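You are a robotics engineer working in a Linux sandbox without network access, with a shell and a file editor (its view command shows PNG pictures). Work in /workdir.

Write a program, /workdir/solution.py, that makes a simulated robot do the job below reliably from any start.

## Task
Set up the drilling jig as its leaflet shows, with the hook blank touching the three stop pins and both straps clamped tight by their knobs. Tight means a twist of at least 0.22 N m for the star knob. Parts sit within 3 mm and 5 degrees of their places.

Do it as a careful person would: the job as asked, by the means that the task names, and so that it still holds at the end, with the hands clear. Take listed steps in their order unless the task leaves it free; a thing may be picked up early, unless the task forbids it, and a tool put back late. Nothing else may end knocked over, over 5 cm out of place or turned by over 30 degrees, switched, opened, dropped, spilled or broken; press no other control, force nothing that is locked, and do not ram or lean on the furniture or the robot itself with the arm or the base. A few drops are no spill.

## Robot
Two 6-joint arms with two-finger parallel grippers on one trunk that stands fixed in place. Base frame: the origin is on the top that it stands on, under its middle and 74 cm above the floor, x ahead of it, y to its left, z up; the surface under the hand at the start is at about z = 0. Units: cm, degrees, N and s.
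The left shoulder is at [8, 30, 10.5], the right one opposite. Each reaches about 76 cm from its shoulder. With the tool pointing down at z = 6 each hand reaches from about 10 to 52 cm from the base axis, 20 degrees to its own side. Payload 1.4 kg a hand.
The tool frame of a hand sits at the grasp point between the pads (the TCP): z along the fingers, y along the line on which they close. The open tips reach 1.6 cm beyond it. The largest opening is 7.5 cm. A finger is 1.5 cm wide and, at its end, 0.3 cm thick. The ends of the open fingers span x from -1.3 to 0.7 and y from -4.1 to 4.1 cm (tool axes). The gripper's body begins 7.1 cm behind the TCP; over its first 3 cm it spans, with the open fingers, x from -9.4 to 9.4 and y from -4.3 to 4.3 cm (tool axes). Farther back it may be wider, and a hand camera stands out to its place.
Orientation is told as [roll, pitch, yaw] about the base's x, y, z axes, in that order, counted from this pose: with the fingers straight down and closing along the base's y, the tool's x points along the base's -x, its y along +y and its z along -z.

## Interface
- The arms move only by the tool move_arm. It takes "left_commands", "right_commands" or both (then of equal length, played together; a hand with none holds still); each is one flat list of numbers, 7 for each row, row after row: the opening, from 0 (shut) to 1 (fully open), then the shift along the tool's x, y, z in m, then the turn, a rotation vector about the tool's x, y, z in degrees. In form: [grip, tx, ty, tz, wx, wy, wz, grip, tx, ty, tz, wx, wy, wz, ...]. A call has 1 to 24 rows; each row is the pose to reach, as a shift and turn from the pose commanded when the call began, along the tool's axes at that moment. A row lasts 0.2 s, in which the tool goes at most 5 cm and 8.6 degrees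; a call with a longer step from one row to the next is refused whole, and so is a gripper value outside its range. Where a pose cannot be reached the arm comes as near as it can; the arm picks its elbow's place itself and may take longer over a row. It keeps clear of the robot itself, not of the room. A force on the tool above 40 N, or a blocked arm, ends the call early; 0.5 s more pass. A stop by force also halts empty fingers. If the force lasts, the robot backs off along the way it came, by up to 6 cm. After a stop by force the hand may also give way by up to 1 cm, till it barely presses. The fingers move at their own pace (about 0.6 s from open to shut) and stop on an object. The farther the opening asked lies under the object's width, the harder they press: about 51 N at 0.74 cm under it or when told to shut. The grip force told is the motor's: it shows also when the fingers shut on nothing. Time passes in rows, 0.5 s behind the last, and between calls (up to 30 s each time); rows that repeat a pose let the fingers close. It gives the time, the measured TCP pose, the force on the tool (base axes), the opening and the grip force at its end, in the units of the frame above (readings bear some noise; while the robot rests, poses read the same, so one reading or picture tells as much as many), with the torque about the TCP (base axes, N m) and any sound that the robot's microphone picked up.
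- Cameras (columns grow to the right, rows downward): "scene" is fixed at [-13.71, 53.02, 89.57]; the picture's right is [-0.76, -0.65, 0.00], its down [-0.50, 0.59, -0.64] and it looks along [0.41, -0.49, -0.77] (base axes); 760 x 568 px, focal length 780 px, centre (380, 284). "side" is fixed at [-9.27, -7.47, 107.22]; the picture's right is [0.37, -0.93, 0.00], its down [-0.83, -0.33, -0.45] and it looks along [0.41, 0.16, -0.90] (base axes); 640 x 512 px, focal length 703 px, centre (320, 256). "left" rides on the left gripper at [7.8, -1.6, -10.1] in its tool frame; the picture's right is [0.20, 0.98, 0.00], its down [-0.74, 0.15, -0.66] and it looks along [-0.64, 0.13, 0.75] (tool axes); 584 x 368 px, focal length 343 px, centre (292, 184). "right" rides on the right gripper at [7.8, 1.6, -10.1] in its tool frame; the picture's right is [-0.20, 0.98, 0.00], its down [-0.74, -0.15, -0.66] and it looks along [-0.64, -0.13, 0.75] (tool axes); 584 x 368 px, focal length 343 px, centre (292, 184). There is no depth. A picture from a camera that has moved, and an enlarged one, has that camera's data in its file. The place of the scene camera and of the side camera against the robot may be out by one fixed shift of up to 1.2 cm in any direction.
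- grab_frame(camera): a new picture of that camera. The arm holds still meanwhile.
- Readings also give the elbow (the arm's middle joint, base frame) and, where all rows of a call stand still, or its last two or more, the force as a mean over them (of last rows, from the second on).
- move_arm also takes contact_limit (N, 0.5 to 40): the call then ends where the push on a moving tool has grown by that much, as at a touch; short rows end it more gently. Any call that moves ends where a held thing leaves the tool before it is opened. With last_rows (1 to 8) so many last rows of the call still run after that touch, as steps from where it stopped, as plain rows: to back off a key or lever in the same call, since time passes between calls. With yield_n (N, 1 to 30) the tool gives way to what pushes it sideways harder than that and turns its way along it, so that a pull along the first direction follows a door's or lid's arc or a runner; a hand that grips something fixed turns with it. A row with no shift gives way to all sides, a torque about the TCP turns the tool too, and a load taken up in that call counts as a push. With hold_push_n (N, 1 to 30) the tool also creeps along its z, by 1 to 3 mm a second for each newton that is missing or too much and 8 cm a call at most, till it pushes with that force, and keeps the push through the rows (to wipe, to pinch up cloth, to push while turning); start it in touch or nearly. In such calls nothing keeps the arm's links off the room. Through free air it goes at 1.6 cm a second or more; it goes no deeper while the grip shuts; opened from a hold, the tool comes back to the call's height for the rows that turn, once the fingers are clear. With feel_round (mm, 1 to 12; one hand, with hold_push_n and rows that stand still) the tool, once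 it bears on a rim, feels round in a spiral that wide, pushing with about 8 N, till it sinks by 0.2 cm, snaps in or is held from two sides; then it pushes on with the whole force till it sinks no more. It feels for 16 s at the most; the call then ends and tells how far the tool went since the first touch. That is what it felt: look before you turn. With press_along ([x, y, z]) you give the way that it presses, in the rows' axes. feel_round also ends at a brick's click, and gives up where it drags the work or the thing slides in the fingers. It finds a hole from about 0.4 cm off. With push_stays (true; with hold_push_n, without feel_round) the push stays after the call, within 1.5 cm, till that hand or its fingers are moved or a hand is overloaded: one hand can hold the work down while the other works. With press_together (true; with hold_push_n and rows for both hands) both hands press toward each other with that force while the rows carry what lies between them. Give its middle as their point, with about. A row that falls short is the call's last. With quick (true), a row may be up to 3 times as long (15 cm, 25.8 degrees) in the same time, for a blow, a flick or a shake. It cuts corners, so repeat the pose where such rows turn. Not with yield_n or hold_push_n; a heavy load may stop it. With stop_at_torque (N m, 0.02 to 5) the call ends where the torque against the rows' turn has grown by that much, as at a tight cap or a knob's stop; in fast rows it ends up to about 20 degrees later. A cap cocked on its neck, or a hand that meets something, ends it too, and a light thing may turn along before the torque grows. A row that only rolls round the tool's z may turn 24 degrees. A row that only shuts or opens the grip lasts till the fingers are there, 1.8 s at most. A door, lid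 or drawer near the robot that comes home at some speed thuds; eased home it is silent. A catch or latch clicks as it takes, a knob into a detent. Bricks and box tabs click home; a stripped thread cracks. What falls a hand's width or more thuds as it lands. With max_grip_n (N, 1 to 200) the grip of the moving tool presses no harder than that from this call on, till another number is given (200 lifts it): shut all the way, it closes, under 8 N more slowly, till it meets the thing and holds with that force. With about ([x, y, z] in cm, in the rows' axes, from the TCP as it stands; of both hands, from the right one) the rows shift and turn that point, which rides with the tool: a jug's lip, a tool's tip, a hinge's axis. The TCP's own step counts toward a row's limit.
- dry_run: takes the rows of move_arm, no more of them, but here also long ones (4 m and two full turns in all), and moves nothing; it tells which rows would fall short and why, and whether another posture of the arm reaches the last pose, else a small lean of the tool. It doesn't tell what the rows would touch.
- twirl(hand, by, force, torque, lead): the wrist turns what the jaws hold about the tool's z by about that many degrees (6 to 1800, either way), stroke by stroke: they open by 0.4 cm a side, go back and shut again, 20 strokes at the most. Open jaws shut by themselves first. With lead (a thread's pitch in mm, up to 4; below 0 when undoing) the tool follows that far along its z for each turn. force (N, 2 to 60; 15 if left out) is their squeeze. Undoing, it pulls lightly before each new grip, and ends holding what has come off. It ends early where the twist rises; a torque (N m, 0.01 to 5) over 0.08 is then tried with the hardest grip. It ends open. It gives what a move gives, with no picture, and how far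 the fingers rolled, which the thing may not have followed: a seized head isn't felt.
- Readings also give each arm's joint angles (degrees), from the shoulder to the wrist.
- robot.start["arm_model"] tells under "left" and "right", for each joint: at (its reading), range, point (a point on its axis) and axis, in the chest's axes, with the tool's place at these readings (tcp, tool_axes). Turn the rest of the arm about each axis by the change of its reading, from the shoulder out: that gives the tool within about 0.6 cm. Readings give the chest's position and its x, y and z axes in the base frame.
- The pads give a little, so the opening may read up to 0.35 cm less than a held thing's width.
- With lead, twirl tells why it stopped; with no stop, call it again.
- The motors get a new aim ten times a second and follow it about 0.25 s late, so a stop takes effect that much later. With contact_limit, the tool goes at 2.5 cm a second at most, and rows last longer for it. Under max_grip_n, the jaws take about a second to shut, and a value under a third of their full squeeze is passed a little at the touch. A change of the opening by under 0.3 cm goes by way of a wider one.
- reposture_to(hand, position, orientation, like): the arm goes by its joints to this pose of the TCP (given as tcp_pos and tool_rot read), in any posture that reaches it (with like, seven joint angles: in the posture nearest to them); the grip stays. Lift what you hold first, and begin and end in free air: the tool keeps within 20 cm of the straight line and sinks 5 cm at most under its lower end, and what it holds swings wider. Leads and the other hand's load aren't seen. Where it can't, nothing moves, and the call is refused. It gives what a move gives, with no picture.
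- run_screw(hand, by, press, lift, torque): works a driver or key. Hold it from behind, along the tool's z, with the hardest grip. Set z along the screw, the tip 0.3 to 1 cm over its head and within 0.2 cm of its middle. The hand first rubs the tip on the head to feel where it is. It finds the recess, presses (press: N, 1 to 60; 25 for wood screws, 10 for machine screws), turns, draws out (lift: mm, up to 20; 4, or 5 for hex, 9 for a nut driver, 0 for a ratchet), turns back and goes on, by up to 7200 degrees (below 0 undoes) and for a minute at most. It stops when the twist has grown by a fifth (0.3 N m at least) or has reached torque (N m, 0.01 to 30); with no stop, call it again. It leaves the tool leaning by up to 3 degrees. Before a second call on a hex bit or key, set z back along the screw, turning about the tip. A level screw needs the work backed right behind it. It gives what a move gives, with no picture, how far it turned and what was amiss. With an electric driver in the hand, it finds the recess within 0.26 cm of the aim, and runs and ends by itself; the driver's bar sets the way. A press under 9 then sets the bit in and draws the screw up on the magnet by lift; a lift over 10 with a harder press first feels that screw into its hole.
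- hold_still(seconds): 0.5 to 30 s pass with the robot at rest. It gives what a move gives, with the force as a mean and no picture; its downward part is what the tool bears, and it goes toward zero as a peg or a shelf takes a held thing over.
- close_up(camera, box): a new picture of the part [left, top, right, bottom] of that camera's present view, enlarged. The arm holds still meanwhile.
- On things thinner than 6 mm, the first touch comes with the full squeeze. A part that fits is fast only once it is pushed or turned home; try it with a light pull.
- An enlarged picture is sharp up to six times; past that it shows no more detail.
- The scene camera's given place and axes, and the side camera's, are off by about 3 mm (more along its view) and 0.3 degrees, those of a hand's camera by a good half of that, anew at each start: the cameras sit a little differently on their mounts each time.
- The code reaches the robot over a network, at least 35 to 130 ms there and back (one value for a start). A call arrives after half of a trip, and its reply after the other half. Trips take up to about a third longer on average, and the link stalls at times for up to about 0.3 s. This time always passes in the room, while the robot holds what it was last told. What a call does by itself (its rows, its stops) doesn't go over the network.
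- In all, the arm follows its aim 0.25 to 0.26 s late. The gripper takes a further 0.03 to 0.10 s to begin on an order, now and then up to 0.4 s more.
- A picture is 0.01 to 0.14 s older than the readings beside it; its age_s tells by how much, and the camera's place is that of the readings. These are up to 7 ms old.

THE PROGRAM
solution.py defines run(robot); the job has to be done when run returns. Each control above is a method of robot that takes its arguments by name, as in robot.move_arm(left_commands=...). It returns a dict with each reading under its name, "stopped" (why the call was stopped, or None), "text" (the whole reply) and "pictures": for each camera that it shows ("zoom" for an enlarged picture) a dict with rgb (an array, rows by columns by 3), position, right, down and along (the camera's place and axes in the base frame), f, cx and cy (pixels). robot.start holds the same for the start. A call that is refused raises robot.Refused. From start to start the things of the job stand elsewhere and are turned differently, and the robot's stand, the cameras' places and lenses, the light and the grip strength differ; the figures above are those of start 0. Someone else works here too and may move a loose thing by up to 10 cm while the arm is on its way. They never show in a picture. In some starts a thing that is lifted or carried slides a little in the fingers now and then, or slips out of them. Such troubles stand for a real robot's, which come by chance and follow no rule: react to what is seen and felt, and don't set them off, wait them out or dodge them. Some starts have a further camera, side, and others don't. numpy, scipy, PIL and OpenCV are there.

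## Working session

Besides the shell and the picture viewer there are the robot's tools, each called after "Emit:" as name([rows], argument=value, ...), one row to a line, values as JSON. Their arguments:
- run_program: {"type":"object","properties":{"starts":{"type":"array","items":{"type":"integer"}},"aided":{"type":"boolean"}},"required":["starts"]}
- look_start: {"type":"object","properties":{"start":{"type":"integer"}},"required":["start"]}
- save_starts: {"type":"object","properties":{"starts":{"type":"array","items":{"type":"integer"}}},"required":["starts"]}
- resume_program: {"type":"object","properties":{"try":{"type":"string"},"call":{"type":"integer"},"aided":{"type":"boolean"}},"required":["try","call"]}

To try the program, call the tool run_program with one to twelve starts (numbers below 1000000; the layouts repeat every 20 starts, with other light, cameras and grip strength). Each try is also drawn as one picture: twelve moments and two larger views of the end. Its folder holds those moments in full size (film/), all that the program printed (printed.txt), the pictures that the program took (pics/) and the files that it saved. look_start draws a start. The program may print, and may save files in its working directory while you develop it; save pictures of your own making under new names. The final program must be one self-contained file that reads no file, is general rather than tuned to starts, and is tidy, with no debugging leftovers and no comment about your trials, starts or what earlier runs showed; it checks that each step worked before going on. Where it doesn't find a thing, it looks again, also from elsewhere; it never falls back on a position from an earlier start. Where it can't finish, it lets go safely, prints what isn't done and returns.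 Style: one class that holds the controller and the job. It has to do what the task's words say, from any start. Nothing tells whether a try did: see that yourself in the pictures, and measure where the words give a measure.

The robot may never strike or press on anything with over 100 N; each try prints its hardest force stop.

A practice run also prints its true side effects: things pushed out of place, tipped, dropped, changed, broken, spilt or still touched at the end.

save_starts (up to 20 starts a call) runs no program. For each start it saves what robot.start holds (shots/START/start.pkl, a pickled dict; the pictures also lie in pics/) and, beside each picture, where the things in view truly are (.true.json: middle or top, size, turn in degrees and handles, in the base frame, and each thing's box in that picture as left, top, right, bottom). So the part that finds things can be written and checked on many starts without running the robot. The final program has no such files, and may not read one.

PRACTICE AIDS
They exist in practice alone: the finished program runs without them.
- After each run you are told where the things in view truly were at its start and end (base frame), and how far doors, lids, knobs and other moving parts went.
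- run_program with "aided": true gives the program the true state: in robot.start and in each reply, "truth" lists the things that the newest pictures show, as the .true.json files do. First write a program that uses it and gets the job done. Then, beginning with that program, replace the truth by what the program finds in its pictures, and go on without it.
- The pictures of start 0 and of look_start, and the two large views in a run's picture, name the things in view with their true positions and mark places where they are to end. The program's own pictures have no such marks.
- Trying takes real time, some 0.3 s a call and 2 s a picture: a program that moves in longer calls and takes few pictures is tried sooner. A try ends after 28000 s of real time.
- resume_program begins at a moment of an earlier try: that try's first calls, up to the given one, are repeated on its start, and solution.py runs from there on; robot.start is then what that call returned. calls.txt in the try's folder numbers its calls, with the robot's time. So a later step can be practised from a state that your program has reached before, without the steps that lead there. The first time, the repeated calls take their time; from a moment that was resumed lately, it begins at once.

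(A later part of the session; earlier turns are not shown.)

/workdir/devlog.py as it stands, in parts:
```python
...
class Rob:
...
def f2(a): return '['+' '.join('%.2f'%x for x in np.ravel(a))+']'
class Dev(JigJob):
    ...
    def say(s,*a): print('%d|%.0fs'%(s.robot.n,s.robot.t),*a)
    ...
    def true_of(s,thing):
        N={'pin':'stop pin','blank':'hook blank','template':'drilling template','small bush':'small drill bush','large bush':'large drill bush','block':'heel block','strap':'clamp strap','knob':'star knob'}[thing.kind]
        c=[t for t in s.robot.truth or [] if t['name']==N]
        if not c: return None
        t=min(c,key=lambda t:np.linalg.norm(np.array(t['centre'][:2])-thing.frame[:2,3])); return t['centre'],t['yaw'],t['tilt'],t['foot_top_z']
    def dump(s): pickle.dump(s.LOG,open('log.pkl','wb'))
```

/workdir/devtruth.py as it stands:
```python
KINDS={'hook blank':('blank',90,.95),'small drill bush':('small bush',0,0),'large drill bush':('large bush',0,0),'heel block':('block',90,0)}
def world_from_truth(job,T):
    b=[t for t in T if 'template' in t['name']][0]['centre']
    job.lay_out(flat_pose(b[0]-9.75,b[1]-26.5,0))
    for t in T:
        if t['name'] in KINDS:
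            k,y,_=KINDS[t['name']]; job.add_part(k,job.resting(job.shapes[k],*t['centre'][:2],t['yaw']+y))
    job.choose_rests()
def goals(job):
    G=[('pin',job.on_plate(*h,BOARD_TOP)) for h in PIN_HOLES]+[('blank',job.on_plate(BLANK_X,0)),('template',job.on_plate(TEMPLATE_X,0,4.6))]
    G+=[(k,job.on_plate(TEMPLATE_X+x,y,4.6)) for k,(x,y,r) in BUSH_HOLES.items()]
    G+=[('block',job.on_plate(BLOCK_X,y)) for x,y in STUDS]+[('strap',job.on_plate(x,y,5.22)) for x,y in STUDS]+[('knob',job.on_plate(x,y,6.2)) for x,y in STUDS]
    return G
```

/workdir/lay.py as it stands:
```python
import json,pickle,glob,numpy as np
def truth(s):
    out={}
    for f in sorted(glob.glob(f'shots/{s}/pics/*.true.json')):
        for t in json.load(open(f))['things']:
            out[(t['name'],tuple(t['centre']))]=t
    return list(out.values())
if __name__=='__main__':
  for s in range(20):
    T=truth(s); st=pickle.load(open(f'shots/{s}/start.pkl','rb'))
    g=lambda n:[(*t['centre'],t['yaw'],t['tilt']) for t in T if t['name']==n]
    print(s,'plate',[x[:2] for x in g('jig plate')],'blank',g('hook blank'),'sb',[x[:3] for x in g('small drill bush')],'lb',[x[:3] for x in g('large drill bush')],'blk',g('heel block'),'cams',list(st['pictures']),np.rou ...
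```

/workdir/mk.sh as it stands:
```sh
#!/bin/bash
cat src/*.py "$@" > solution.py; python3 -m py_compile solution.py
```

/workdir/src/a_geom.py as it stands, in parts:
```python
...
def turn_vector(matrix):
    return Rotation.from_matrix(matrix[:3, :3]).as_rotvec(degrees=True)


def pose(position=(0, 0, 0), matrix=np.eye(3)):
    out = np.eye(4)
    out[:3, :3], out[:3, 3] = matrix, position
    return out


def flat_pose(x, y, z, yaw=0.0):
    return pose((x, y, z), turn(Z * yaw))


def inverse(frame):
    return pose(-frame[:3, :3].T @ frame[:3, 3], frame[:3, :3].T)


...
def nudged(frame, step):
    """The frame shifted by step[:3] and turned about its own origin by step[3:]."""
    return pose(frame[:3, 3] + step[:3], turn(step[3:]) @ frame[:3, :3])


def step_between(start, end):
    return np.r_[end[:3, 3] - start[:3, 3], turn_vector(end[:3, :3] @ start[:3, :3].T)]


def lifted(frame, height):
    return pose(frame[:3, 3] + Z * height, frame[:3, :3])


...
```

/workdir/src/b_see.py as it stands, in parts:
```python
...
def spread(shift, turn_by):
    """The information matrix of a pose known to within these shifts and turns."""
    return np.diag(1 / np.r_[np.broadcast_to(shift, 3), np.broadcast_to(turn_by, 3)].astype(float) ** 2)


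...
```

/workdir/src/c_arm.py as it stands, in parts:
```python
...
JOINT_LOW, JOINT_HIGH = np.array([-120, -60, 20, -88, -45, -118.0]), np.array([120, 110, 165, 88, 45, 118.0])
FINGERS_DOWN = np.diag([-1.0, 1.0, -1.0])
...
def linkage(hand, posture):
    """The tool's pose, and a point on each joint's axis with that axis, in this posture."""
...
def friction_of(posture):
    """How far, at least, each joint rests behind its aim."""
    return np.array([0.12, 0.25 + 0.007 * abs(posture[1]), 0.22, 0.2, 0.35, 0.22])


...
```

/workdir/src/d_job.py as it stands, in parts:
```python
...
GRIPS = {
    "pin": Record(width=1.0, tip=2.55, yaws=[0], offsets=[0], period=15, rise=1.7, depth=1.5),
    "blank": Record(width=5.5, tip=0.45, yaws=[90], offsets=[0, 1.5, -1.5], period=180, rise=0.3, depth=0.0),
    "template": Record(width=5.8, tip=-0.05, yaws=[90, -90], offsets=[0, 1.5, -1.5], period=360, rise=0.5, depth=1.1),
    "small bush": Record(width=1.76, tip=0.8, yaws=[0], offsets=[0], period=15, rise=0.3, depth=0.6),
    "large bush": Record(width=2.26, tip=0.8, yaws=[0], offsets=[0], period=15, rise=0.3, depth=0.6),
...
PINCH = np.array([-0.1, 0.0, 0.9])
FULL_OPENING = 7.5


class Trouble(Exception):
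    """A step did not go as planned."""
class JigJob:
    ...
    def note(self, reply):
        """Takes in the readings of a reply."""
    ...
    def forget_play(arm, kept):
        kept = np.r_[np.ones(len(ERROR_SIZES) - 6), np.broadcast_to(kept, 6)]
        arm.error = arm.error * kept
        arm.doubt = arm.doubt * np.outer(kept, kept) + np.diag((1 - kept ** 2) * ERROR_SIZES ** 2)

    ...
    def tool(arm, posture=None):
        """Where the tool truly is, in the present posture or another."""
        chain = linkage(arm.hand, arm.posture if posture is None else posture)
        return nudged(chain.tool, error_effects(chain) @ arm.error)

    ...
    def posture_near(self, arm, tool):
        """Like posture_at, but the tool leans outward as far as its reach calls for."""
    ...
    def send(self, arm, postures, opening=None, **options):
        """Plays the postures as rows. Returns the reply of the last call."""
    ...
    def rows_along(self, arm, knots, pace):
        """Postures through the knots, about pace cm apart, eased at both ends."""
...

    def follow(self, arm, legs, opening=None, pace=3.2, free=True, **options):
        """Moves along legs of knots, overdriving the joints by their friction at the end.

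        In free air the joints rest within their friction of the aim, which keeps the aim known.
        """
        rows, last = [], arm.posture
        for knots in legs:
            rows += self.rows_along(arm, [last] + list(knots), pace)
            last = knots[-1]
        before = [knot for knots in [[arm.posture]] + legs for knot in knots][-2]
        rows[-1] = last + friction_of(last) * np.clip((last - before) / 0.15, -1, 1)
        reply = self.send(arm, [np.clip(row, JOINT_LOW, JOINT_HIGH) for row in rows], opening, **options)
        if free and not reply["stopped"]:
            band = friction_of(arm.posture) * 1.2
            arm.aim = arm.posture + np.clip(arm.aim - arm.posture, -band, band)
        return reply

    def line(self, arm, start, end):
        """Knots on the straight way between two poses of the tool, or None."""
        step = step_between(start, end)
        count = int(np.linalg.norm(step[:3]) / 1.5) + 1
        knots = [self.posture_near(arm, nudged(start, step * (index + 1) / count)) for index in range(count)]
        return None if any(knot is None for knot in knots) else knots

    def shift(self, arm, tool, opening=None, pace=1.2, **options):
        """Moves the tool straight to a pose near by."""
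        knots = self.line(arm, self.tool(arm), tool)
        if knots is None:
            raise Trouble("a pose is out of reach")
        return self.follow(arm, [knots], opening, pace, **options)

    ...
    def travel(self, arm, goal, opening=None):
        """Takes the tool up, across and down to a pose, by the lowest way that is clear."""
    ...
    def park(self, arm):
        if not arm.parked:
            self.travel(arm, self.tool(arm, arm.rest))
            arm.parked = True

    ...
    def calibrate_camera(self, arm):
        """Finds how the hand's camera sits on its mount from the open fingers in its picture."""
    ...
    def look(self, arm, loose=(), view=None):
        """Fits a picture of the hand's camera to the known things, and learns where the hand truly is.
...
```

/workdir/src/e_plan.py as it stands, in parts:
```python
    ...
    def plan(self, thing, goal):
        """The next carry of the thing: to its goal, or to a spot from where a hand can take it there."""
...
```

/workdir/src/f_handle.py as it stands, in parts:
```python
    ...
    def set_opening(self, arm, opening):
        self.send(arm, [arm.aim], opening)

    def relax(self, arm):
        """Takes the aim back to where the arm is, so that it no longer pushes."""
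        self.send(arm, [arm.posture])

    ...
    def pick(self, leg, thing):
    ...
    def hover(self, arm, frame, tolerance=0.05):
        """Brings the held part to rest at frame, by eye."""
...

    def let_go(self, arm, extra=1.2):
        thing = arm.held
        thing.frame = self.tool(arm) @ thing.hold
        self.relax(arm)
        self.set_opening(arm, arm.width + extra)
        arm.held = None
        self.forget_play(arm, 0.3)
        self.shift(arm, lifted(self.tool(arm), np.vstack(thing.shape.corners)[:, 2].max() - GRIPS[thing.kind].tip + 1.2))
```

View /workdir/start0/pics/000_scene.png

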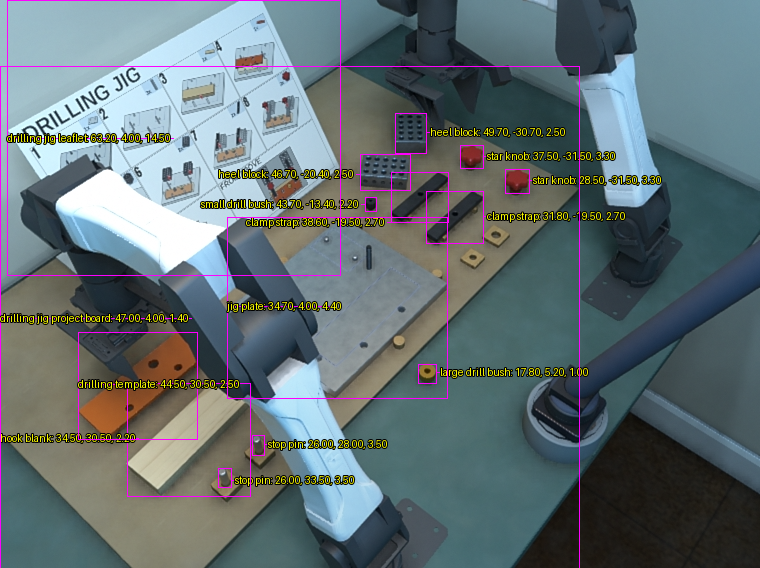

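```bash
cd /workdir && python3 lay.py | cut -c1-330; cat shots/0/pics/000_scene.true.json | head -c 5000
```

```text
0 plate [(34.7, 4.0)] blank [(34.5, 30.5, 2.2, -87.0, 0)] sb [(43.7, -13.4, 2.2)] lb [(17.8, 5.2, 1.0)] blk [(46.7, -20.4, 2.5, -56.0, 0), (49.7, -30.7, 2.5, -140.0, 0)] cams ['scene', 'right', 'left', 'side'] [-14.  53.  90.] 780 [39.67, 29.58, 11.52] [39.78, -29.55, 12.03]
1 plate [(34.8, 14.0)] blank [(34.5, 40.5, 2.2, -87.0, 0)] sb [(21.9, 6.6, 2.2)] lb [(41.7, -26.8, 2.2)] blk [(50.1, -18.4, 2.5, -58.0, 0), (17.3, -4.5, 1.9, 40.0, 9)] cams ['scene', 'right', 'left', 'side'] [-13.  77. 121.] 780 [39.77, 29.59, 11.45] [39.76, -29.57, 12.04]
2 plate [(34.7, 9.0)] blank [(32.7, 35.6, 2.2, 102.0, 0)] sb [(19.9, -8.2, 1.0)] lb [(16.5, -3.0, 1.0)] blk [(48.6, -32.5, 2.5, 121.0, 0), (46.5, -18.1, 2.5, -128.0, 0)] cams ['scene', 'right', 'left', 'side'] [-26.  95. 102.] 780 [39.7, 29.54, 11.02] [39.81, -29.61, 12.98]
3 plate [(34.7, 14.0)] blank [(34.5, 40.5, 2.2, -87.0, 0)] sb [(25.1, -26.3, 2.2)] lb [(18.6, 17.1, 1.0)] blk [(47.0, -18.9, 2.5, 26.0, 0), (21.8, -19.3, 2.5, 12.0, 0)] cams ['scene', 'right', 'left', 'side'] [-14.  74. 120.] 780 [39.76, 29.58, 11.42] [39.77, -29.61, 12.08]
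4 plate [(34.7, 4.0)] blank [(33.1, 38.6, 2.2, -88.0, 0)] sb [(40.2, -36.8, 2.2)] lb [(49.9, -33.5, 2.2)] blk [(57.8, -27.2, 2.5, 5.0, 0), (46.5, -21.3, 2.5, 170.0, 0)] cams ['scene', 'right', 'left', 'side'] [-4. 66. 81.] 624 [39.53, 29.57, 11.76] [39.56, -29.62, 12.32]
5 plate [(34.7, 4.0)] blank [(35.8, 31.7, 2.2, -83.0, 0)] sb [(21.1, 4.4, 2.2)] lb [(25.4, -18.4, 2.2)] blk [(46.1, -21.8, 2.5, 128.0, 0), (27.0, -41.2, 2.1, -39.0, 11)] cams ['scene', 'right', 'left', 'side'] [-2. 64. 75.] 679 [39.72, 29.62, 11.55] [39.75, -29.63, 12.07]
6 plate [(29.7, -1.0)] blank [(28.8, 33.6, 2.2, -68.0, 0)] sb [(45.9, -14.4, 2.2)] lb [(31.9, -46.4, 1.0)] blk [(43.0, -21.0, 2.5, -94.0, 0), (46.7, -34.6, 2.5, 146.0, 0)] cams ['scene', 'right', 'left', 'side'] [-20.  64. 120.] 780 [39.72, 29.59, 12.6] [39.92, -29.58, 12.66]
7 plate [(34.7, 4.0)] blank [(31.8, 35.1, 2.2, -91.0, 0)] sb [(54.6, -29.6, 2.2)] lb [(18.4, 8.4, 1.0)] blk [(18.3, -20.3, 2.0, 24.0, 11), (48.3, -33.6, 2.5, -176.0, 0)] cams ['scene', 'right', 'left', 'side'] [-8. 48. 96.] 764 [39.63, 29.56, 11.59] [39.6, -29.6, 12.18]
8 plate [(34.7, 4.0)] blank [(33.0, 36.3, 2.2, 91.0, 0)] sb [(21.4, -35.7, 2.2)] lb [(17.5, -5.9, 1.0)] blk [(48.2, -19.7, 2.5, -82.0, 0), (46.1, -28.4, 2.5, -5.0, 0)] cams ['scene', 'right', 'left', 'side'] [-49.  89.  79.] 780 [39.7, 29.54, 11.53] [39.69, -29.62, 12.03]
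9 plate [(34.7, 9.0)] blank [(33.1, 42.1, 2.2, 96.0, 0)] sb [(15.6, -10.2, 1.0)] lb [(33.6, -32.1, 2.2)] blk [(46.3, -10.4, 2.5, 128.0, 0), (48.6, -26.9, 2.5, 45.0, 0)] cams ['scene', 'right', 'left', 'side'] [62. 58. 91.] 580 [39.75, 29.57, 11.37] [39.68, -29.6, 12.04]
10 plate [] blank [(36.2, 9.7, 2.2, -86.0, 0)] sb [(30.5, -30.9, 2.2)] lb [(21.7, -58.8, 2.2)] blk [(47.4, -38.8, 2.5, 104.0, 0), (55.4, -51.0, 2.5, -133.0, 0)] cams ['scene', 'right', 'left', 'side'] [ 6. 36. 99.] 636 [39.77, 29.5, 11.49] [18.78, -62.84, 11.86]
11 plate [(34.7, 4.0)] blank [(34.2, 38.7, 2.2, 97.0, 0)] sb [(19.9, -25.9, 1.0)] lb [(18.6, 7.1, 1.0)] blk [(36.0, -41.1, 2.0, 99.0, 14), (51.8, -28.1, 2.5, -178.0, 0)] cams ['scene', 'right', 'left', 'side'] [-54.  78. 149.] 780 [39.59, 29.67, 11.56] [39.66, -29.61, 12.14]
12 plate [(29.7, 4.0)] blank [(29.5, 30.5, 2.2, -87.0, 0)] sb [(41.6, -21.0, 2.2)] lb [(18.6, -40.8, 1.1)] blk [(52.1, -29.6, 2.5, 44.0, 0), (35.7, -38.2, 2.5, -81.0, 0)] cams ['scene', 'right', 'left', 'side'] [-14.  40.  93.] 780 [39.64, 29.57, 11.81] [39.7, -29.63, 12.08]
13 plate [(34.7, 4.0)] blank [(34.5, 30.5, 2.2, -87.0, 0)] sb [(45.1, -38.5, 2.2)] lb [(27.6, -23.0, 2.2)] blk [(48.1, -14.3, 2.5, 87.0, 0), (56.3, -26.3, 2.5, 79.0, 0)] cams ['scene', 'right', 'left', 'side'] [48. 65. 79.] 585 [39.73, 29.57, 11.47] [39.74, -29.62, 12.03]
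14 plate [(34.7, 14.0)] blank [(34.5, 40.5, 2.2, -87.0, 0)] sb [(45.4, -8.3, 2.2)] lb [(41.6, -26.3, 2.2)] blk [(31.4, -31.0, 2.1, 147.0, 11), (56.0, -21.5, 2.5, -40.0, 0)] cams ['scene', 'right', 'left', 'side'] [-9.  0. 62.] 293 [39.79, 29.63, 11.64] [39.54, -29.58, 12.21]
15 plate [(34.7, 4.0)] blank [(34.5, 30.5, 2.2, -87.0, 0)] sb [(32.0, -38.6, 2.2)] lb [(16.4, -17.6, 1.0)] blk [(48.2, -12.4, 2.5, 94.0, 0), (45.4, -31.8, 2.5, 21.0, 0)] cams ['scene', 'right', 'left', 'side'] [43. 55. 89.] 558 [39.65, 29.58, 11.51] [39.68, -29.6, 12.07]
16 plate [(34.7, 4.0)] blank [(34.5, 30.5, 2.2, -87.0, 0)] sb [(51.2, -4.5, 2.2)] lb [(49.4, -14.3, 2.2)] blk [(45.2, -36.0, 2.5, 100.0, 0), (55.4, -26.1, 2.5, -57.0, 0)] cams ['scene', 'right', 'left', 'side'] [ 21.  75. 120.] 780 [39.84, 29.61, 11.38] [39.67, -29.59, 12.08]
17 plate [(34.7, 14.0)] blank [(34.5, 40.5, 2.2, -87.0, 0)] sb [(23.3, -19.6, 2.2)] lb [(17.4, -10.4, 1.0)] blk [(48.0, -6.0, 2.5, -94.0, 0), (48.1, -23.9, 2.5, 74.0, 0)] cams ['scene', 'right', 'left', 'side'] [-19.  64.  83.] 740 [39.62, 29.55, 11.49] [39.81, -29.63, 12.01]
18 plate [(34.7, -6.0)] blank [(31.5, 27.7, 2.2, -94.0, 0)] sb [(27.4, -46.3, 2.2)] lb [(18.6, -5.2, 1.0)] blk [(16.7, -24.0, 1.3, -24.0, 0), (47.9, -40.3, 2.5, 117.0, 0)] cams ['scene', 'right', 'left', 'side'] [-17. -47.  94.] 682 [39.66, 29.62, 11.48] [39.69, -29.6, 12.06]
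19 plate [(34.7, 4.0)] blank [(34.5, 30.5, 2.2, -87.0, 0)] sb [(22.1, -17.6, 2.2)] lb [(21.5, -33.0, 2.2)] blk [(49.1, -14.8, 2.5, -4.0, 0), (48.9, -30.7, 2.5, 162.0, 0)] cams ['scene', 'right', 'left', 'side'] [-17.  51.  87.] 727 [39.75, 29.55, 12.77] [39.84, -29.71, 12.73]
{"time_s": 0.0, "things": [{"name": "stop pin", "centre": [26.0, 22.5, 3.5], "size": [1.0, 1.0, 4.5], "yaw": -90.0, "tilt": 0, "foot_top_z": [1.2, 5.7]}, {"name": "stop pin", "centre": [26.0, 28.0, 3.5], "size": [1.0, 1.0, 4.5], "yaw": -90.0, "tilt": 0, "foot_top_z": [1.2, 5.7], "box": [252, 435, 264, 455]}, {"name": "stop pin", "centre": [26.0, 33.5, 3.5], "size": [1.0, 1.0, 4.5], "yaw": -90.0, "tilt": 0, "foot_top_z": [1.2, 5.7], "box": [218, 468, 231, 487]}, {"name": "hook blank", "centre": [34.5, 30.5, 2.2], "size": [18.0, 5.5, 1.9], "yaw": -87.0, "tilt": 0, "foot_top_z": [1.2, 3.1], "box": [127, 383, 250, 496]}, {"name": "drilling template", "centre": [44.5, 30.5, 2.5], "size": [17.0, 5.8, 0.6], "yaw": -90.0, "tilt": 0, "foot_top_z": [2.2, 2.8], "box": [78, 332, 197, 439]}, {"name": "small drill bush", "centre": [43.7, -13.4, 2.2], "size": [1.8, 1.8, 1.9], "yaw": -9.0, "tilt": 0, "foot_top_z": [1.2, 3.1], "box": [365, 197, 376, 211]}, {"name": "large drill bush", "centre": [17.8, 5.2, 1.0], "size": [2.3, 2.3, 1.9], "yaw": -83.0, "tilt": 0, "foot_top_z": [0.0, 1.9], "box": [418, 364, 436, 383]}, {"name": "heel block", "centre": [46.7, -20.4, 2.5], "size": [5.1, 7.6, 2.5], "yaw": -56.0, "tilt": 0, "foot_top_z": [1.2, 3.7], "box": [360, 154, 410, 190]}, {"name": "clamp strap", "centre": [31.8, -19.5, 2.7], "size": [2.2, 12.0, 1.0], "yaw": 0.0, "tilt": 0, "foot_top_z": [2.2, 3.2], "box": [426, 191, 483, 243]}, {"name": "heel block", "centre": [49.7, -30.7, 2.5], "size": [5.1, 7.6, 2.5], "yaw": -140.0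, "tilt": 0, "foot_top_z": [1.2, 3.7], "box": [395, 113, 426, 153]}, {"name": "clamp strap", "centre": [38.6, -19.5, 2.7], "size": [2.2, 12.0, 1.0], "yaw": 0.0, "tilt": 0, "foot_top_z": [2.2, 3.2], "box": [391, 172, 448, 222]}, {"name": "star knob", "centre": [28.5, -31.5, 3.3], "size": [3.8, 3.8, 2.5], "yaw": -90.0, "tilt": 0, "foot_top_z": [2.0, 4.5], "box": [505, 169, 529, 193]}, {"name": "star knob", "centre": [37.5, -31.5, 3.3], "size": [3.8, 3.8, 2.5], "yaw": -90.0, "tilt": 0, "foot_top_z": [2.0, 4.5], "box": [460, 145, 483, 168]}, {"name": "jig plate", "centre": [34.7, 4.0, 4.4], "size": [24.0, 20.5, 6.3], "yaw": -90.0, "tilt": 0, "foot_top_z": [1.2, 7.5], "box": [227, 217, 447, 398]}, {"name": "drilling jig project board", "centre": [47.0, 4.0, 1.4], "size": [86.0, 52.0, 2.7], "yaw": -90.0, "tilt": 0, "foot_top_z": [0.0, 2.7], "box": [0, 66, 579, 568]}, {"name": "drilling jig leaflet", "centre": [63.2, 4.0, 14.5], "size": [42.0, 19.3, 26.5], "yaw": -90.0, "tilt": 0, "foot_top_z": [1.2, 27.7], "box": [7, 0, 340, 275]}]}
```

```bash
cd /workdir && grep '!' runs/007_start0/printed.txt | cut -c1-700; tail -8 runs/007_start0/printed.txt | cut -c1-250; ls runs runs/007_start0; head -c 1500 runs/007_start0/calls.txt
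```

```text
   ! 30 move_arm {'hold_push_n': 10, 'press_along': [0.00889828350777033, -0.0057612700520382545, 0.9999438125804884], 'feel_round': 4} ["left joints allow a turn about the tool's z of: [110.0, -120.0]", 'the left tool went since the first touch: [0.04, 0.04, 0.0]'] None
   ! 66 move_arm {'hold_push_n': 10, 'press_along': [0.018716951292152128, -0.00623112616947497, 0.9998054054669776], 'feel_round': 4} ["left joints allow a turn about the tool's z of: [120.0, -120.0]", 'the left tool went since the first touch: [0.03, 0.04, 0.0]'] None
   ! 89 move_arm {'hold_push_n': 10, 'press_along': [0.015088146489588606, -0.003428925377309407, 0.9998802879876496], 'feel_round': 4} ["left joints allow a turn about the tool's z of: [130.0, -120.0]", 'the left tool went since the first touch: [-0.02, 0.02, -0.01]'] None
173|219s    held p1 0.85/233 d [0.01 -0.00 -0.00 -0.03 -0.04 0.02] y 0.01 w 5.75
173|219s seen [-0.02 0.10 0.66 0.10 -0.05 0.03] F [ 1.7 -2.6  1.2] [ 0.03 -0.01 -0.06] 5.75
174|221s down [0.10 0.00 0.27 -0.21 -0.45 0.02] F [ 2.2 -2.5  4.8] [ 0.   -0.09 -0.02] 5.75
175|221s  look 59 l sure 0.68/479 c2 d [-0.02 -0.00 0.04 0.05 0.02 0.01] 0.1s
175|221s    held p1 0.85/229 d [0.00 -0.00 0.00 0.05 0.00 -0.00] y 0.01 w 5.75
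175|221s seen [0.08 0.01 0.30 -0.19 -0.39 0.03] F [ 2.2 -2.5  4.8] [ 0.   -0.09 -0.02] 5.75
179|224s  look 60 l sure 0.74/840 c8 d [-0.03 -0.04 -0.01 -0.01 -0.04 -0.00] template 0.91/237 [-0.02 0.01 -0.27 0.22 0.52 -0.02] 0.1s
179|224s result [0.06 0.02 0.03 0.04 0.13 0.01] ([28.3, 4.0, 5.0], -90.0, 0, [4.7, 5.3])
runs:
002_start0
003_start0
004_start0
005_start0
005_start2
006_start0
006_start3
006_start4
007_start0

runs/007_start0:
calls.txt
film
film.png
log.pkl
pics
printed.txt
solution.py
1 0.5 s grab_frame
2 0.6 s grab_frame
3 0.8 s grab_frame
4 2.2 s grab_frame
5 7.6 s move_arm
6 11.0 s move_arm
7 11.1 s grab_frame
8 12.3 s move_arm
9 12.4 s grab_frame
10 13.3 s move_arm
11 14.5 s move_arm
12 14.6 s grab_frame
13 15.5 s move_arm
14 16.3 s move_arm
15 17.3 s move_arm
16 17.4 s grab_frame
17 18.7 s move_arm
18 18.8 s grab_frame
19 23.8 s move_arm
20 23.9 s grab_frame
21 24.8 s move_arm
22 25.6 s move_arm
23 26.4 s move_arm
24 27.2 s move_arm
25 28.0 s move_arm
26 28.8 s move_arm
27 28.9 s grab_frame
28 30.4 s move_arm
29 30.5 s grab_frame
30 47.6 s move_arm
31 47.6 s grab_frame
32 48.5 s move_arm
33 50.2 s move_arm
34 51.6 s move_arm
35 51.7 s grab_frame
36 57.6 s move_arm
37 58.8 s move_arm
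38 58.9 s grab_frame
39 60.2 s move_arm
40 60.3 s grab_frame
41 61.2 s move_arm
42 62.0 s move_arm
43 62.9 s move_arm
44 64.1 s move_arm
45 64.2 s grab_frame
46 65.1 s move_arm
47 65.9 s move_arm
48 66.7 s move_arm
49 67.5 s move_arm
50 68.4 s move_arm
51 69.2 s move_arm
52 70.3 s move_arm
53 70.4 s grab_frame
54 71.7 s move_arm
55 71.7 s grab_frame
56 76.2 s move_arm
57 76.3 s grab_frame
58 77.4 s move_arm
59 78.2 s move_arm
60 79.0 s move_arm
61 79.8 s move_arm
62 80.6 s move_arm
63 80.7 s grab_frame
64 82.2 s move_arm
65 82.2 s grab_frame
66 99.4 s move_arm
67 99.5 s grab_frame
68 100.3 s move_arm
69 102.1 s move_arm
70 103.5 s move_arm
71 103.6 s grab_frame
72 109.3 s move_arm
73 109.4 s grab_frame
74 110.5 s move_arm
75 110.6 s grab_frame
76 112.0 s move_arm
77 112.1 
```

```bash
cd /workdir && cat exp1.py; ls runs/006_start0; cut -c1-200 runs/006_start0/printed.txt | head -70
```

```text
import pickle
def reading(r,h): return pose(r[h+'_tcp_pos'],Rotation.from_euler('xyz',r[h+'_tool_rot'],degrees=True).as_matrix()@FINGERS_DOWN)
def run(robot):
    L=[]; rng=np.random.default_rng(0)
    cmd={h:reading(robot.start,h) for h in ARM_FOOT}
    def go(Q,tag):
        rows={h:[] for h in Q}; q0={h:posture_for(h,cmd[h]) for h in Q}
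        n=int(max(np.abs(Q[h]-q0[h]).max() for h in Q)//4)+1
        for h in Q:
            for i in range(1,n+1):
                T=linkage(h,q0[h]+(Q[h]-q0[h])*i/n).tool; D=inverse(cmd[h])@T
                rows[h]+=[1.,*(D[:3,3]/100),*turn_vector(D)]
            cmd[h]=T
        r=robot.move_arm(left_commands=[float(x) for x in rows['left']],right_commands=[float(x) for x in rows['right']]); L.append((tag,Q,r))
    for k,(x,z) in enumerate([(30,9),(45,8)]):
        Q0={h:posture_for(h,pose((x,ARM_FOOT[h][1]*0.8,z),FINGERS_DOWN)) for h in ARM_FOOT}
        go(Q0,'go')
        s=np.array([1,-1,1,1,1,1.])
        for a in list(np.arange(0,1.5,.15))+list(np.arange(1.5,-1.5,-.15))+list(np.arange(-1.5,1.51,.15)):
            go({h:Q0[h]+a*s for h in Q0},'sweep%d'%k)
        for i in range(30):
            go({h:Q0[h]+rng.normal(size=6)*0.8 for h in Q0},'rand%d'%k)
    pickle.dump(L,open('log.pkl','wb'))
calls.txt
film
film.png
log.pkl
pics
printed.txt
solution.py
```

```bash
cd /workdir && python3 - <<'EOF'
import re
p='src/d_job.py'; s=open(p).read()
old=s[s.index('    def follow(self'):s.index('    def line(self')]
new='''    def follow(self, arm, legs, opening=None, pace=3.2, free=True, **options):
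        """Moves along legs of knots, with each joint's aim leading by its friction.

        In free air the joints rest within their friction of the aim, which keeps the aim known.
        """
        rows, last = [], arm.posture
        for knots in legs:
            knots = np.array([last] + list(knots))
            leads = [friction_of(b) * np.clip((b - a) / 0.15, -1, 1) for a, b in zip(knots[:-1], knots[1:])]
            rows += self.rows_along(arm, knots + np.array(leads[:1] + leads), pace)
            last = knots[-1]
        reply = self.send(arm, [np.clip(row, JOINT_LOW, JOINT_HIGH) for row in rows], opening, **options)
        if free and not reply["stopped"]:
            band = friction_of(arm.posture) * 1.2
            arm.aim = arm.posture + np.clip(arm.aim - arm.posture, -band, band)
        return reply

    def urge(self, arm, step, rows=2):
        """Moves the aim on by a step of the tool, adding to whatever push there is."""
        posture = self.posture_near(arm, nudged(self.tool(arm), np.r_[step, np.zeros(6 - len(step))]))
        if posture is None:
            raise Trouble("a pose is out of reach")
        return self.send(arm, [arm.aim + (posture - arm.posture) * (row + 1) / rows for row in range(rows)])

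'''
s=s.replace(old,new)
s=s.replace('"template": Record(width=5.8, tip=-0.05','"template": Record(width=5.8, tip=0.04')
open(p,'w').write(s)
p='src/f_handle.py'; s=open(p).read()
old=s[s.index('    def let_go(self'):]
new='''    def put(self, arm, frame, pace=0.3):
        """Moves the held part straight toward frame, into touch with whatever is in its way."""
        self.shift(arm, frame @ inverse(arm.held.hold), pace=pace, free=False)

    def enter(self, arm, entry):
        """Finds the way of the held part into its hole, or over its peg, which begins at entry."""
        thing = arm.held
        for offset in SEARCH:
            aim = nudged(entry, np.r_[offset, 0, 0, 0, 0])
            self.hover(arm, lifted(aim, 0.22))
            self.put(arm, lifted(aim, -0.42), 0.25)
            for _ in range(5):
                self.watch(arm)
                miss = step_between(thing.frame, aim)
                if miss[2] > 0.22:
                    return
                self.urge(arm, np.r_[miss[:2], -0.07, miss[3:] * 0.7])
            self.shift(arm, lifted(self.tool(arm), 0.45))
        raise Trouble(f"the {thing.kind} does not go in")

    def lower(self, arm, height):
        """Lowers the held part to this height, pressing harder while it stays above it."""
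        thing = arm.held
        self.put(arm, lifted(thing.frame, height - 0.12 - thing.frame[2, 3]), 0.4)
        for _ in range(4):
            self.watch(arm)
            if thing.frame[2, 3] < height + 0.1:
                return
            self.urge(arm, -0.3 * Z)

    def let_go(self, arm, extra=1.2, relax=True):
        thing = arm.held
        thing.frame = self.tool(arm) @ thing.hold
        if relax:
            self.relax(arm)
        self.set_opening(arm, arm.width + extra)
        arm.held = None
        self.forget_play(arm, 0.3)
        self.shift(arm, lifted(self.tool(arm), np.vstack(thing.shape.corners)[:, 2].max() - GRIPS[thing.kind].tip + 1.2))

    def bring(self, thing, goal):
        """Gets the thing into a hand above its goal. Returns that arm and the goal, turned to suit the hand."""
        for _ in range(3):
            leg = self.plan(thing, goal)
            self.pick(leg, thing)
            end = leg.end @ flat_pose(0, 0, 0, leg.put.spin)
            self.travel(leg.arm, lifted(end, GRIPS[thing.kind].depth * leg.final + 1.0) @ inverse(thing.hold))
            if leg.final:
                return leg.arm, end
            self.hover(leg.arm, lifted(end, 0.35), 0.2)
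            self.lower(leg.arm, end[2, 3])
            self.let_go(leg.arm)
            self.look(leg.arm, [(thing, spread((0.2, 0.2, 0.03), (0.4, 0.4, 3)))])
        raise Trouble(f"no hand can take the {thing.kind} to its place")
'''
s=s.replace(old,new)
open(p,'w').write(s)
p='src/d_job.py'; s=open(p).read()
s=s.replace('FULL_OPENING = 7.5\n','FULL_OPENING = 7.5\nSEARCH = [(0, 0), (0, 0), (0.13, 0), (-0.13, 0), (0, 0.13), (0, -0.13), (0.15, 0.15), (-0.15, -0.15), (0.15, -0.15), (-0.15, 0.15)]\n')
open(p,'w').write(s)
EOF
cat > exp3.py <<'EOF'
import sys
def survey(j):
    for arm in j.arms: j.calibrate_camera(arm)
    for arm in j.arms: j.look(arm)
class D2(Dev):
    goal=None
    def watch(s,arm,loose=()):
        v=super().watch(arm,loose)
        if s.goal is not None: s.say('      at',f2(step_between(s.goal,arm.held.frame)),'F',arm.force,arm.torque,'lag',f2(step_between(linkage(arm.hand,arm.posture).tool,linkage(arm.hand,arm.aim).tool)[:3]),'sup %.2f %.2f'%(v.result.total,arm.held.support))
        return v
def run(robot):
    R=Rob(robot); j=D2(R); world_from_truth(j,R.truth); j.quiet=True
    survey(j)
    for num,(k,g) in enumerate(goals(j)):
        arm=None
        try:
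            c=[t for t in j.things if t.kind==k and not t.placed]; th=min(c,key=lambda t:t.frame[1,3]); grip=GRIPS[k]; th.placed=True
            j.goal=None; j.say('==',k)
            if k=='pin': g=lifted(g,0.4)
            arm,g=j.bring(th,g); j.goal=g; j.say('brought',arm.hand,'w',arm.width,f2(th.hold[:3,3]),f2(turn_vector(th.hold@FINGERS_DOWN4)))
            if k=='blank':
                j.hover(arm,nudged(g,np.r_[0.3,-0.3,0.22,0,0,0]),0.1)
                j.put(arm,nudged(g,np.r_[-0.3,0.3,0.15,0,0,0])); j.watch(arm)
                j.urge(arm,(-0.3,0.2,-0.1)); j.watch(arm)
                j.urge(arm,(-0.1,0.1,-0.3)); j.watch(arm)
                j.let_go(arm,relax=False)
            elif k=='knob':
                j.hover(arm,lifted(g,grip.depth+0.22))
                j.put(arm,lifted(g,grip.depth-0.45)); j.watch(arm); j.urge(arm,-0.2*Z); j.watch(arm)
                for i in range(8):
                    rep=R.twirl(hand=arm.hand,by=[360,720][i>0],force=25,torque=0.4,lead=1.25); j.note(rep); arm.aim=arm.posture; arm.opening=arm.width; arm.held=None
                    j.forget_play(arm,0.3); th.frame=pose(np.r_[g[:2,3],(j.tool(arm)@th.hold)[2,3]],th.frame[:3,:3])
                    j.look(arm); j.say('twirled',f2(step_between(g,j.tool(arm)@th.hold)),arm.width,arm.force,arm.torque,j.true_of(th))
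                    if 'twist' in rep['text'] and i>1 and th.frame[2,3]<6.4: break
                j.set_opening(arm,5.2); j.shift(arm,lifted(j.tool(arm),3))
            else:
                j.enter(arm,lifted(g,grip.depth-0.4*(k=='pin'))); j.say('entered')
                j.lower(arm,g[2,3]-0.4*(k=='pin'))
                j.let_go(arm)
            j.look(arm,[(th,spread((.2,.2,.1),2))]); j.say('RESULT',k,f2(step_between(g,th.frame)),'%.2f'%th.support,j.true_of(th))
        except Exception:
            traceback.print_exc(file=sys.stdout)
            try:
                for a in j.arms:
                    if a.held: j.let_go(a)
            except Exception: break
    for a in j.arms:
        try: j.park(a)
        except Exception: pass
    j.dump()
FINGERS_DOWN4=pose(matrix=FINGERS_DOWN)
EOF
./mk.sh devlog.py devtruth.py exp3.py
```

```text
(no output)
```

Emit:
run_program(starts=[0,2], aided=true)

```text
start 0: the program ran to its end; ended at 1695 s after 1013 calls; force stops 0; side effects: none; picture: runs/008_start0/film.png
truly, at the start (base frame, cm): stop pin middle [26.0, 22.5, 3.5], turned -90.0 degrees; stop pin middle [26.0, 28.0, 3.5], turned -90.0 degrees; stop pin middle [26.0, 33.5, 3.5], turned -90.0 degrees; hook blank middle [34.5, 30.5, 2.2], turned -87.0 degrees; drilling template middle [44.5, 30.5, 2.5], turned -90.0 degrees; small drill bush middle [43.7, -13.4, 2.2], turned -9.0 degrees; large drill bush middle [17.8, 5.2, 1.0], turned -83.0 degrees; heel block middle [46.7, -20.4, 2.5], turned -56.0 degrees; clamp strap middle [31.8, -19.5, 2.7], turned 0.0 degrees; heel block middle [49.7, -30.7, 2.5], turned -140.0 degrees; clamp strap middle [38.6, -19.5, 2.7], turned 0.0 degrees; star knob middle [28.5, -31.5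, 3.3], turned -90.0 degrees; star knob middle [37.5, -31.5, 3.3], turned -90.0 degrees; jig plate middle [34.7, 4.0, 4.4], turned -90.0 degrees; drilling jig project board middle [47.0, 4.0, 1.4], turned -90.0 degrees; drilling jig leaflet middle [63.2, 4.0, 14.5], turned -90.0 degrees
truly, at the end (base frame, cm): stop pin middle [26.5, -0.1, 3.9], turned -124.0 degrees; stop pin middle [16.1, 50.5, 0.5], turned 153.0 degrees; stop pin middle [29.8, 13.5, 3.9], turned -136.0 degrees; hook blank middle [30.0, 2.8, 3.8], turned -94.0 degrees; drilling template middle [28.5, 3.6, 5.0], turned -96.0 degrees; small drill bush middle [29.9, 5.7, 5.7], turned -15.0 degrees; large drill bush middle [17.3, 42.1, 1.1], turned -24.0 degrees; heel block middle [40.7, 11.7, 4.6], turned -90.0 degrees; clamp strap middle [35.0, -2.7, 5.8], turned -87.0 degrees; heel block middle [40.5, -2.8, 4.1], turned -90.0 degrees; clamp strap middle [34.9, 10.8, 6.4], turned -58.0 degrees; star knob middle [35.0, -2.8, 8.3], turned -151.0 degrees; star knob middle [34.9, 10.8, 8.3], turned -53.0 degrees; jig plate middle [34.8, 4.0, 4.4], turned -90.0 degrees; drilling jig project board middle [47.0, 4.0, 1.4], turned -90.0 degrees; drilling jig leaflet middle [63.2, 4.0, 14.5], turned -90.0 degrees
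 lag [-0.24 0.06 -0.27] sup 0.55 0.59
993|1150s       at [0.22 -0.11 1.20 -0.32 -0.92 -0.22] F [ 3.3 -2.5  4.6] [ 0.1   0.03 -0.03] lag [-0.25 0.01 -0.45] sup 0.55 0.60
   ! 994 twirl {'hand': 'left', 'by': 360, 'force': 25, 'torque': 0.4, 'lead': 1.25} ['fingers rolled: 127.0', 'strokes: 5'] None
995|1219s twirled [0.18 -0.06 0.40 8.57 -3.62 -141.26] 7.46 [-1.1  0.9  1. ] [-0.01 -0.01  0.01] ([34.9, 10.8, 8.3], -48.0, 0, [7.1, 9.6])
   ! 996 twirl {'hand': 'left', 'by': 720, 'force': 25, 'torque': 0.4, 'lead': 1.25} ['fingers rolled: 3.0', 'strokes: 3'] None
997|1286s twirled [0.16 -0.08 0.24 8.58 -3.51 -141.42] 7.49 [ 1.  -0.1  1.4] [0.03 0.06 0.04] ([34.9, 10.8, 8.3], -49.0, 0, [7.1, 9.6])
   ! 998 twirl {'hand': 'left', 'by': 720, 'force': 25, 'torque': 0.4, 'lead': 1.25} ['fingers rolled: 3.0', 'strokes: 3'] None
999|1353s twirled [0.05 -0.15 0.42 8.56 -3.69 -141.79] 7.49 [-0.4 -0.2  1.7] [ 0.01  0.03 -0.01] ([34.9, 10.8, 8.3], -50.0, 0, [7.1, 9.6])
   ! 1000 twirl {'hand': 'left', 'by': 720, 'force': 25, 'torque': 0.4, 'lead': 1.25} ['fingers rolled: 3.0', 'strokes: 3'] None
1001|1419s twirled [0.02 -0.26 -0.20 8.90 -2.94 -142.01] 7.49 [ 1.2 -0.9  1.6] [0.04 0.04 0.06] ([34.9, 10.8, 8.3], -50.0, 0, [7.1, 9.6])
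   ! 1002 twirl {'hand': 'left', 'by': 720, 'force': 25, 'torque': 0.4, 'lead': 1.25} ['fingers rolled: 3.0', 'strokes: 3'] None
1003|1487s twirled [-0.10 -0.23 -0.20 8.61 -3.03 -142.12] 7.49 [1.2 0.2 1.2] [ 0.04  0.04 -0.03] ([34.9, 10.8, 8.3], -51.0, 0, [7.1, 9.6])
   ! 1004 twirl {'hand': 'left', 'by': 720, 'force': 25, 'torque': 0.4, 'lead': 1.25} ['fingers rolled: 3.0', 'strokes: 3'] None
1005|1554s twirled [-0.19 -0.19 -0.35 8.00 -5.16 -129.89] 7.5 [-0.7  0.9 -0.3] [-0.05 -0.06  0.01] ([34.9, 10.8, 8.3], -53.0, 0, [7.1, 9.6])
   ! 1006 twirl {'hand': 'left', 'by': 720, 'force': 25, 'torque': 0.4, 'lead': 1.25} ['fingers rolled: 3.0', 'strokes: 3'] None
1007|1621s twirled [-0.07 -0.55 -1.53 9.15 -3.91 -142.41] 7.49 [ 0.7 -0.8  0.2] [0.03 0.04 0.03] ([34.9, 10.8, 8.3], -53.0, 0, [7.1, 9.6])
   ! 1008 twirl {'hand': 'left', 'by': 720, 'force': 25, 'torque': 0.4, 'lead': 1.25} ['fingers rolled: 3.0', 'strokes: 3'] None
1009|1690s  look 321 l UNSURE 0.30/979 c4 d [0.00 0.00 0.00 0.00 0.00 0.00] 0.7s
1009|1690s twirled [-0.32 -0.44 -2.54 9.15 -3.92 -142.57] 7.5 [-1.3  0.4  0.1] [ 0.02  0.   -0.05] ([34.9, 10.8, 8.3], -53.0, 0, [7.1, 9.6])
1012|1694s RESULT knob [-0.22 0.12 -2.52 -1.23 -1.62 -0.87] 0.29 ([34.9, 10.8, 8.3], -53.0, 0, [7.1, 9.6])

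start 2: the program ran to its end; ended at 1027 s after 643 calls; force stops 0; side effects: none; picture: runs/008_start2/film.png
truly, at the start (base frame, cm): stop pin middle [26.0, 27.5, 3.5], turned -90.0 degrees; stop pin middle [26.0, 33.0, 3.5], turned -90.0 degrees; stop pin middle [26.0, 38.5, 3.5], turned -90.0 degrees; hook blank middle [32.7, 35.6, 2.2], turned 102.0 degrees; drilling template middle [44.5, 35.5, 2.5], turned -90.0 degrees; small drill bush middle [19.9, -8.2, 1.0], turned -31.0 degrees; large drill bush middle [16.5, -3.0, 1.0], turned 41.0 degrees; heel block middle [48.6, -32.5, 2.5], turned 121.0 degrees; clamp strap middle [31.8, -14.5, 2.7], turned 0.0 degrees; heel block middle [46.5, -18.1, 2.5], turned -128.0 degrees; clamp strap middle [38.6, -14.5, 2.7], turned 0.0 degrees; star knob middle [28.5, -26.5, 3.3], turned -90.0 degrees; star knob middle [37.5, -26.5, 3.3], turned -90.0 degrees; jig plate middle [34.7, 9.0, 4.4], turned -90.0 degrees; drilling jig project board middle [47.0, 9.0, 1.4], turned -90.0 degrees; drilling jig leaflet middle [63.2, 9.0, 14.5], turned -90.0 degrees
truly, at the end (base frame, cm): stop pin middle [26.6, 5.0, 3.9], turned -146.0 degrees; stop pin middle [26.4, 13.0, 3.9], turned -145.0 degrees; stop pin middle [29.8, 18.5, 3.9], turned -142.0 degrees; hook blank middle [29.9, 5.6, 3.8], turned -89.0 degrees; drilling template middle [28.2, 9.2, 5.0], turned -87.0 degrees; small drill bush middle [29.3, 11.5, 5.7], turned -60.0 degrees; large drill bush middle [29.5, 7.0, 5.7], turned 83.0 degrees; heel block middle [40.5, 2.1, 4.1], turned 90.0 degrees; clamp strap middle [34.8, 2.2, 5.8], turned -91.0 degrees; heel block middle [40.5, 15.8, 4.1], turned 90.0 degrees; clamp strap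 middle [38.6, -14.5, 2.7], turned 0.0 degrees; star knob middle [35.1, 5.8, 4.1], turned 164.0 degrees; star knob middle [40.2, 14.6, 6.6], turned -136.0 degrees; jig plate middle [34.8, 9.0, 4.4], turned -90.0 degrees; drilling jig project board middle [47.0, 9.0, 1.4], turned -90.0 degrees; drilling jig leaflet middle [63.8, 9.4, 14.5], turned -91.0 degrees
led: 113.0', 'strokes: 5'] None
625|707s twirled [0.31 -0.04 -0.14 8.13 -3.18 -123.13] 7.51 [ 0.7 -0.7  1.1] [-0.02 -0.02  0.02] ([34.9, 15.8, 8.3], -96.0, 0, [7.1, 9.6])
   ! 626 twirl {'hand': 'left', 'by': 720, 'force': 25, 'torque': 0.4, 'lead': 1.25} ['fingers rolled: 3.0', 'strokes: 3', 'stopped: the arm has no room for the strokes'] the arm has no room for the strokes
627|766s twirled [0.17 -0.07 -1.35 8.87 -1.76 -133.19] 3.48 [-0.1  1.2  0.9] [-0.13 -0.02 -0.01] ([34.9, 15.8, 8.3], -96.0, 0, [7.1, 9.6])
   ! 628 twirl {'hand': 'left', 'by': 720, 'force': 25, 'torque': 0.4, 'lead': 1.25} ['fingers rolled: 1.0', 'strokes: 1', 'stopped: the grip shut on nothing'] the grip shut on nothing
629|810s twirled [0.37 -0.81 -2.69 8.96 -2.44 -134.83] 4.62 [-0.1  0.6  1. ] [-0.88 -0.43 -0.34] ([34.9, 15.8, 8.3], -95.0, 0, [7.1, 9.6])
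   ! 630 twirl {'hand': 'left', 'by': 720, 'force': 25, 'torque': 0.4, 'lead': 1.25} ['fingers rolled: 0.0', 'strokes: 0', 'stopped: the jaws are shut, and hold nothing'] the jaws are shut, and hold nothing
631|812s twirled [0.18 -0.91 -2.63 8.05 -3.00 -135.34] 4.37 [0.3 1.7 3. ] [-0.61 -0.29 -0.3 ] ([34.9, 15.7, 8.4], -92.0, 1, [7.1, 9.7])
   ! 632 twirl {'hand': 'left', 'by': 720, 'force': 25, 'torque': 0.4, 'lead': 1.25} ['fingers rolled: 3.0', 'strokes: 3'] None
633|879s twirled [-0.28 -0.61 -2.66 9.82 -0.78 -135.30] 7.46 [ 1.7 -0.4  0.1] [0.06 0.04 0.06] ([34.9, 15.7, 8.3], -81.0, 0, [7.1, 9.6])
   ! 634 twirl {'hand': 'left', 'by': 720, 'force': 25, 'torque': 0.4, 'lead': 1.25} ['fingers rolled: 3.0', 'strokes: 3'] None
635|955s twirled [-0.14 -1.21 -3.28 10.73 -2.03 -135.94] 7.46 [0.6 0.6 0.3] [-0.06  0.06  0.  ] ([34.9, 15.8, 8.3], -76.0, 0, [7.1, 9.6])
   ! 636 twirl {'hand': 'left', 'by': 720, 'force': 25, 'torque': 0.4, 'lead': 1.25} ['fingers rolled: 1.0', 'strokes: 1', 'stopped: the grip shut on nothing'] the grip shut on nothing
637|1020s twirled [-1.19 -0.86 -2.97 11.04 0.73 -137.67] 0.0 [ 0.  -1.3  1.1] [ 0.01 -0.02 -0.01] ([40.2, 14.6, 6.6], -136.0, 180, [5.3, 7.8])
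   ! 638 twirl {'hand': 'left', 'by': 720, 'force': 25, 'torque': 0.4, 'lead': 1.25} ['fingers rolled: 0.0', 'strokes: 0', 'stopped: the jaws are shut, and hold nothing'] the jaws are shut, and hold nothing
639|1023s twirled [-1.19 -0.86 -2.98 10.98 0.72 -137.70] 0.0 [-0.6 -1.2  1.2] [ 0.02 -0.03  0.  ] ([40.2, 14.6, 6.6], -136.0, 180, [5.3, 7.8])
642|1026s RESULT knob [0.34 -0.26 -3.03 1.37 0.77 -1.28] 0.20 ([40.2, 14.6, 6.6], -136.0, 180, [5.3, 7.8])
```

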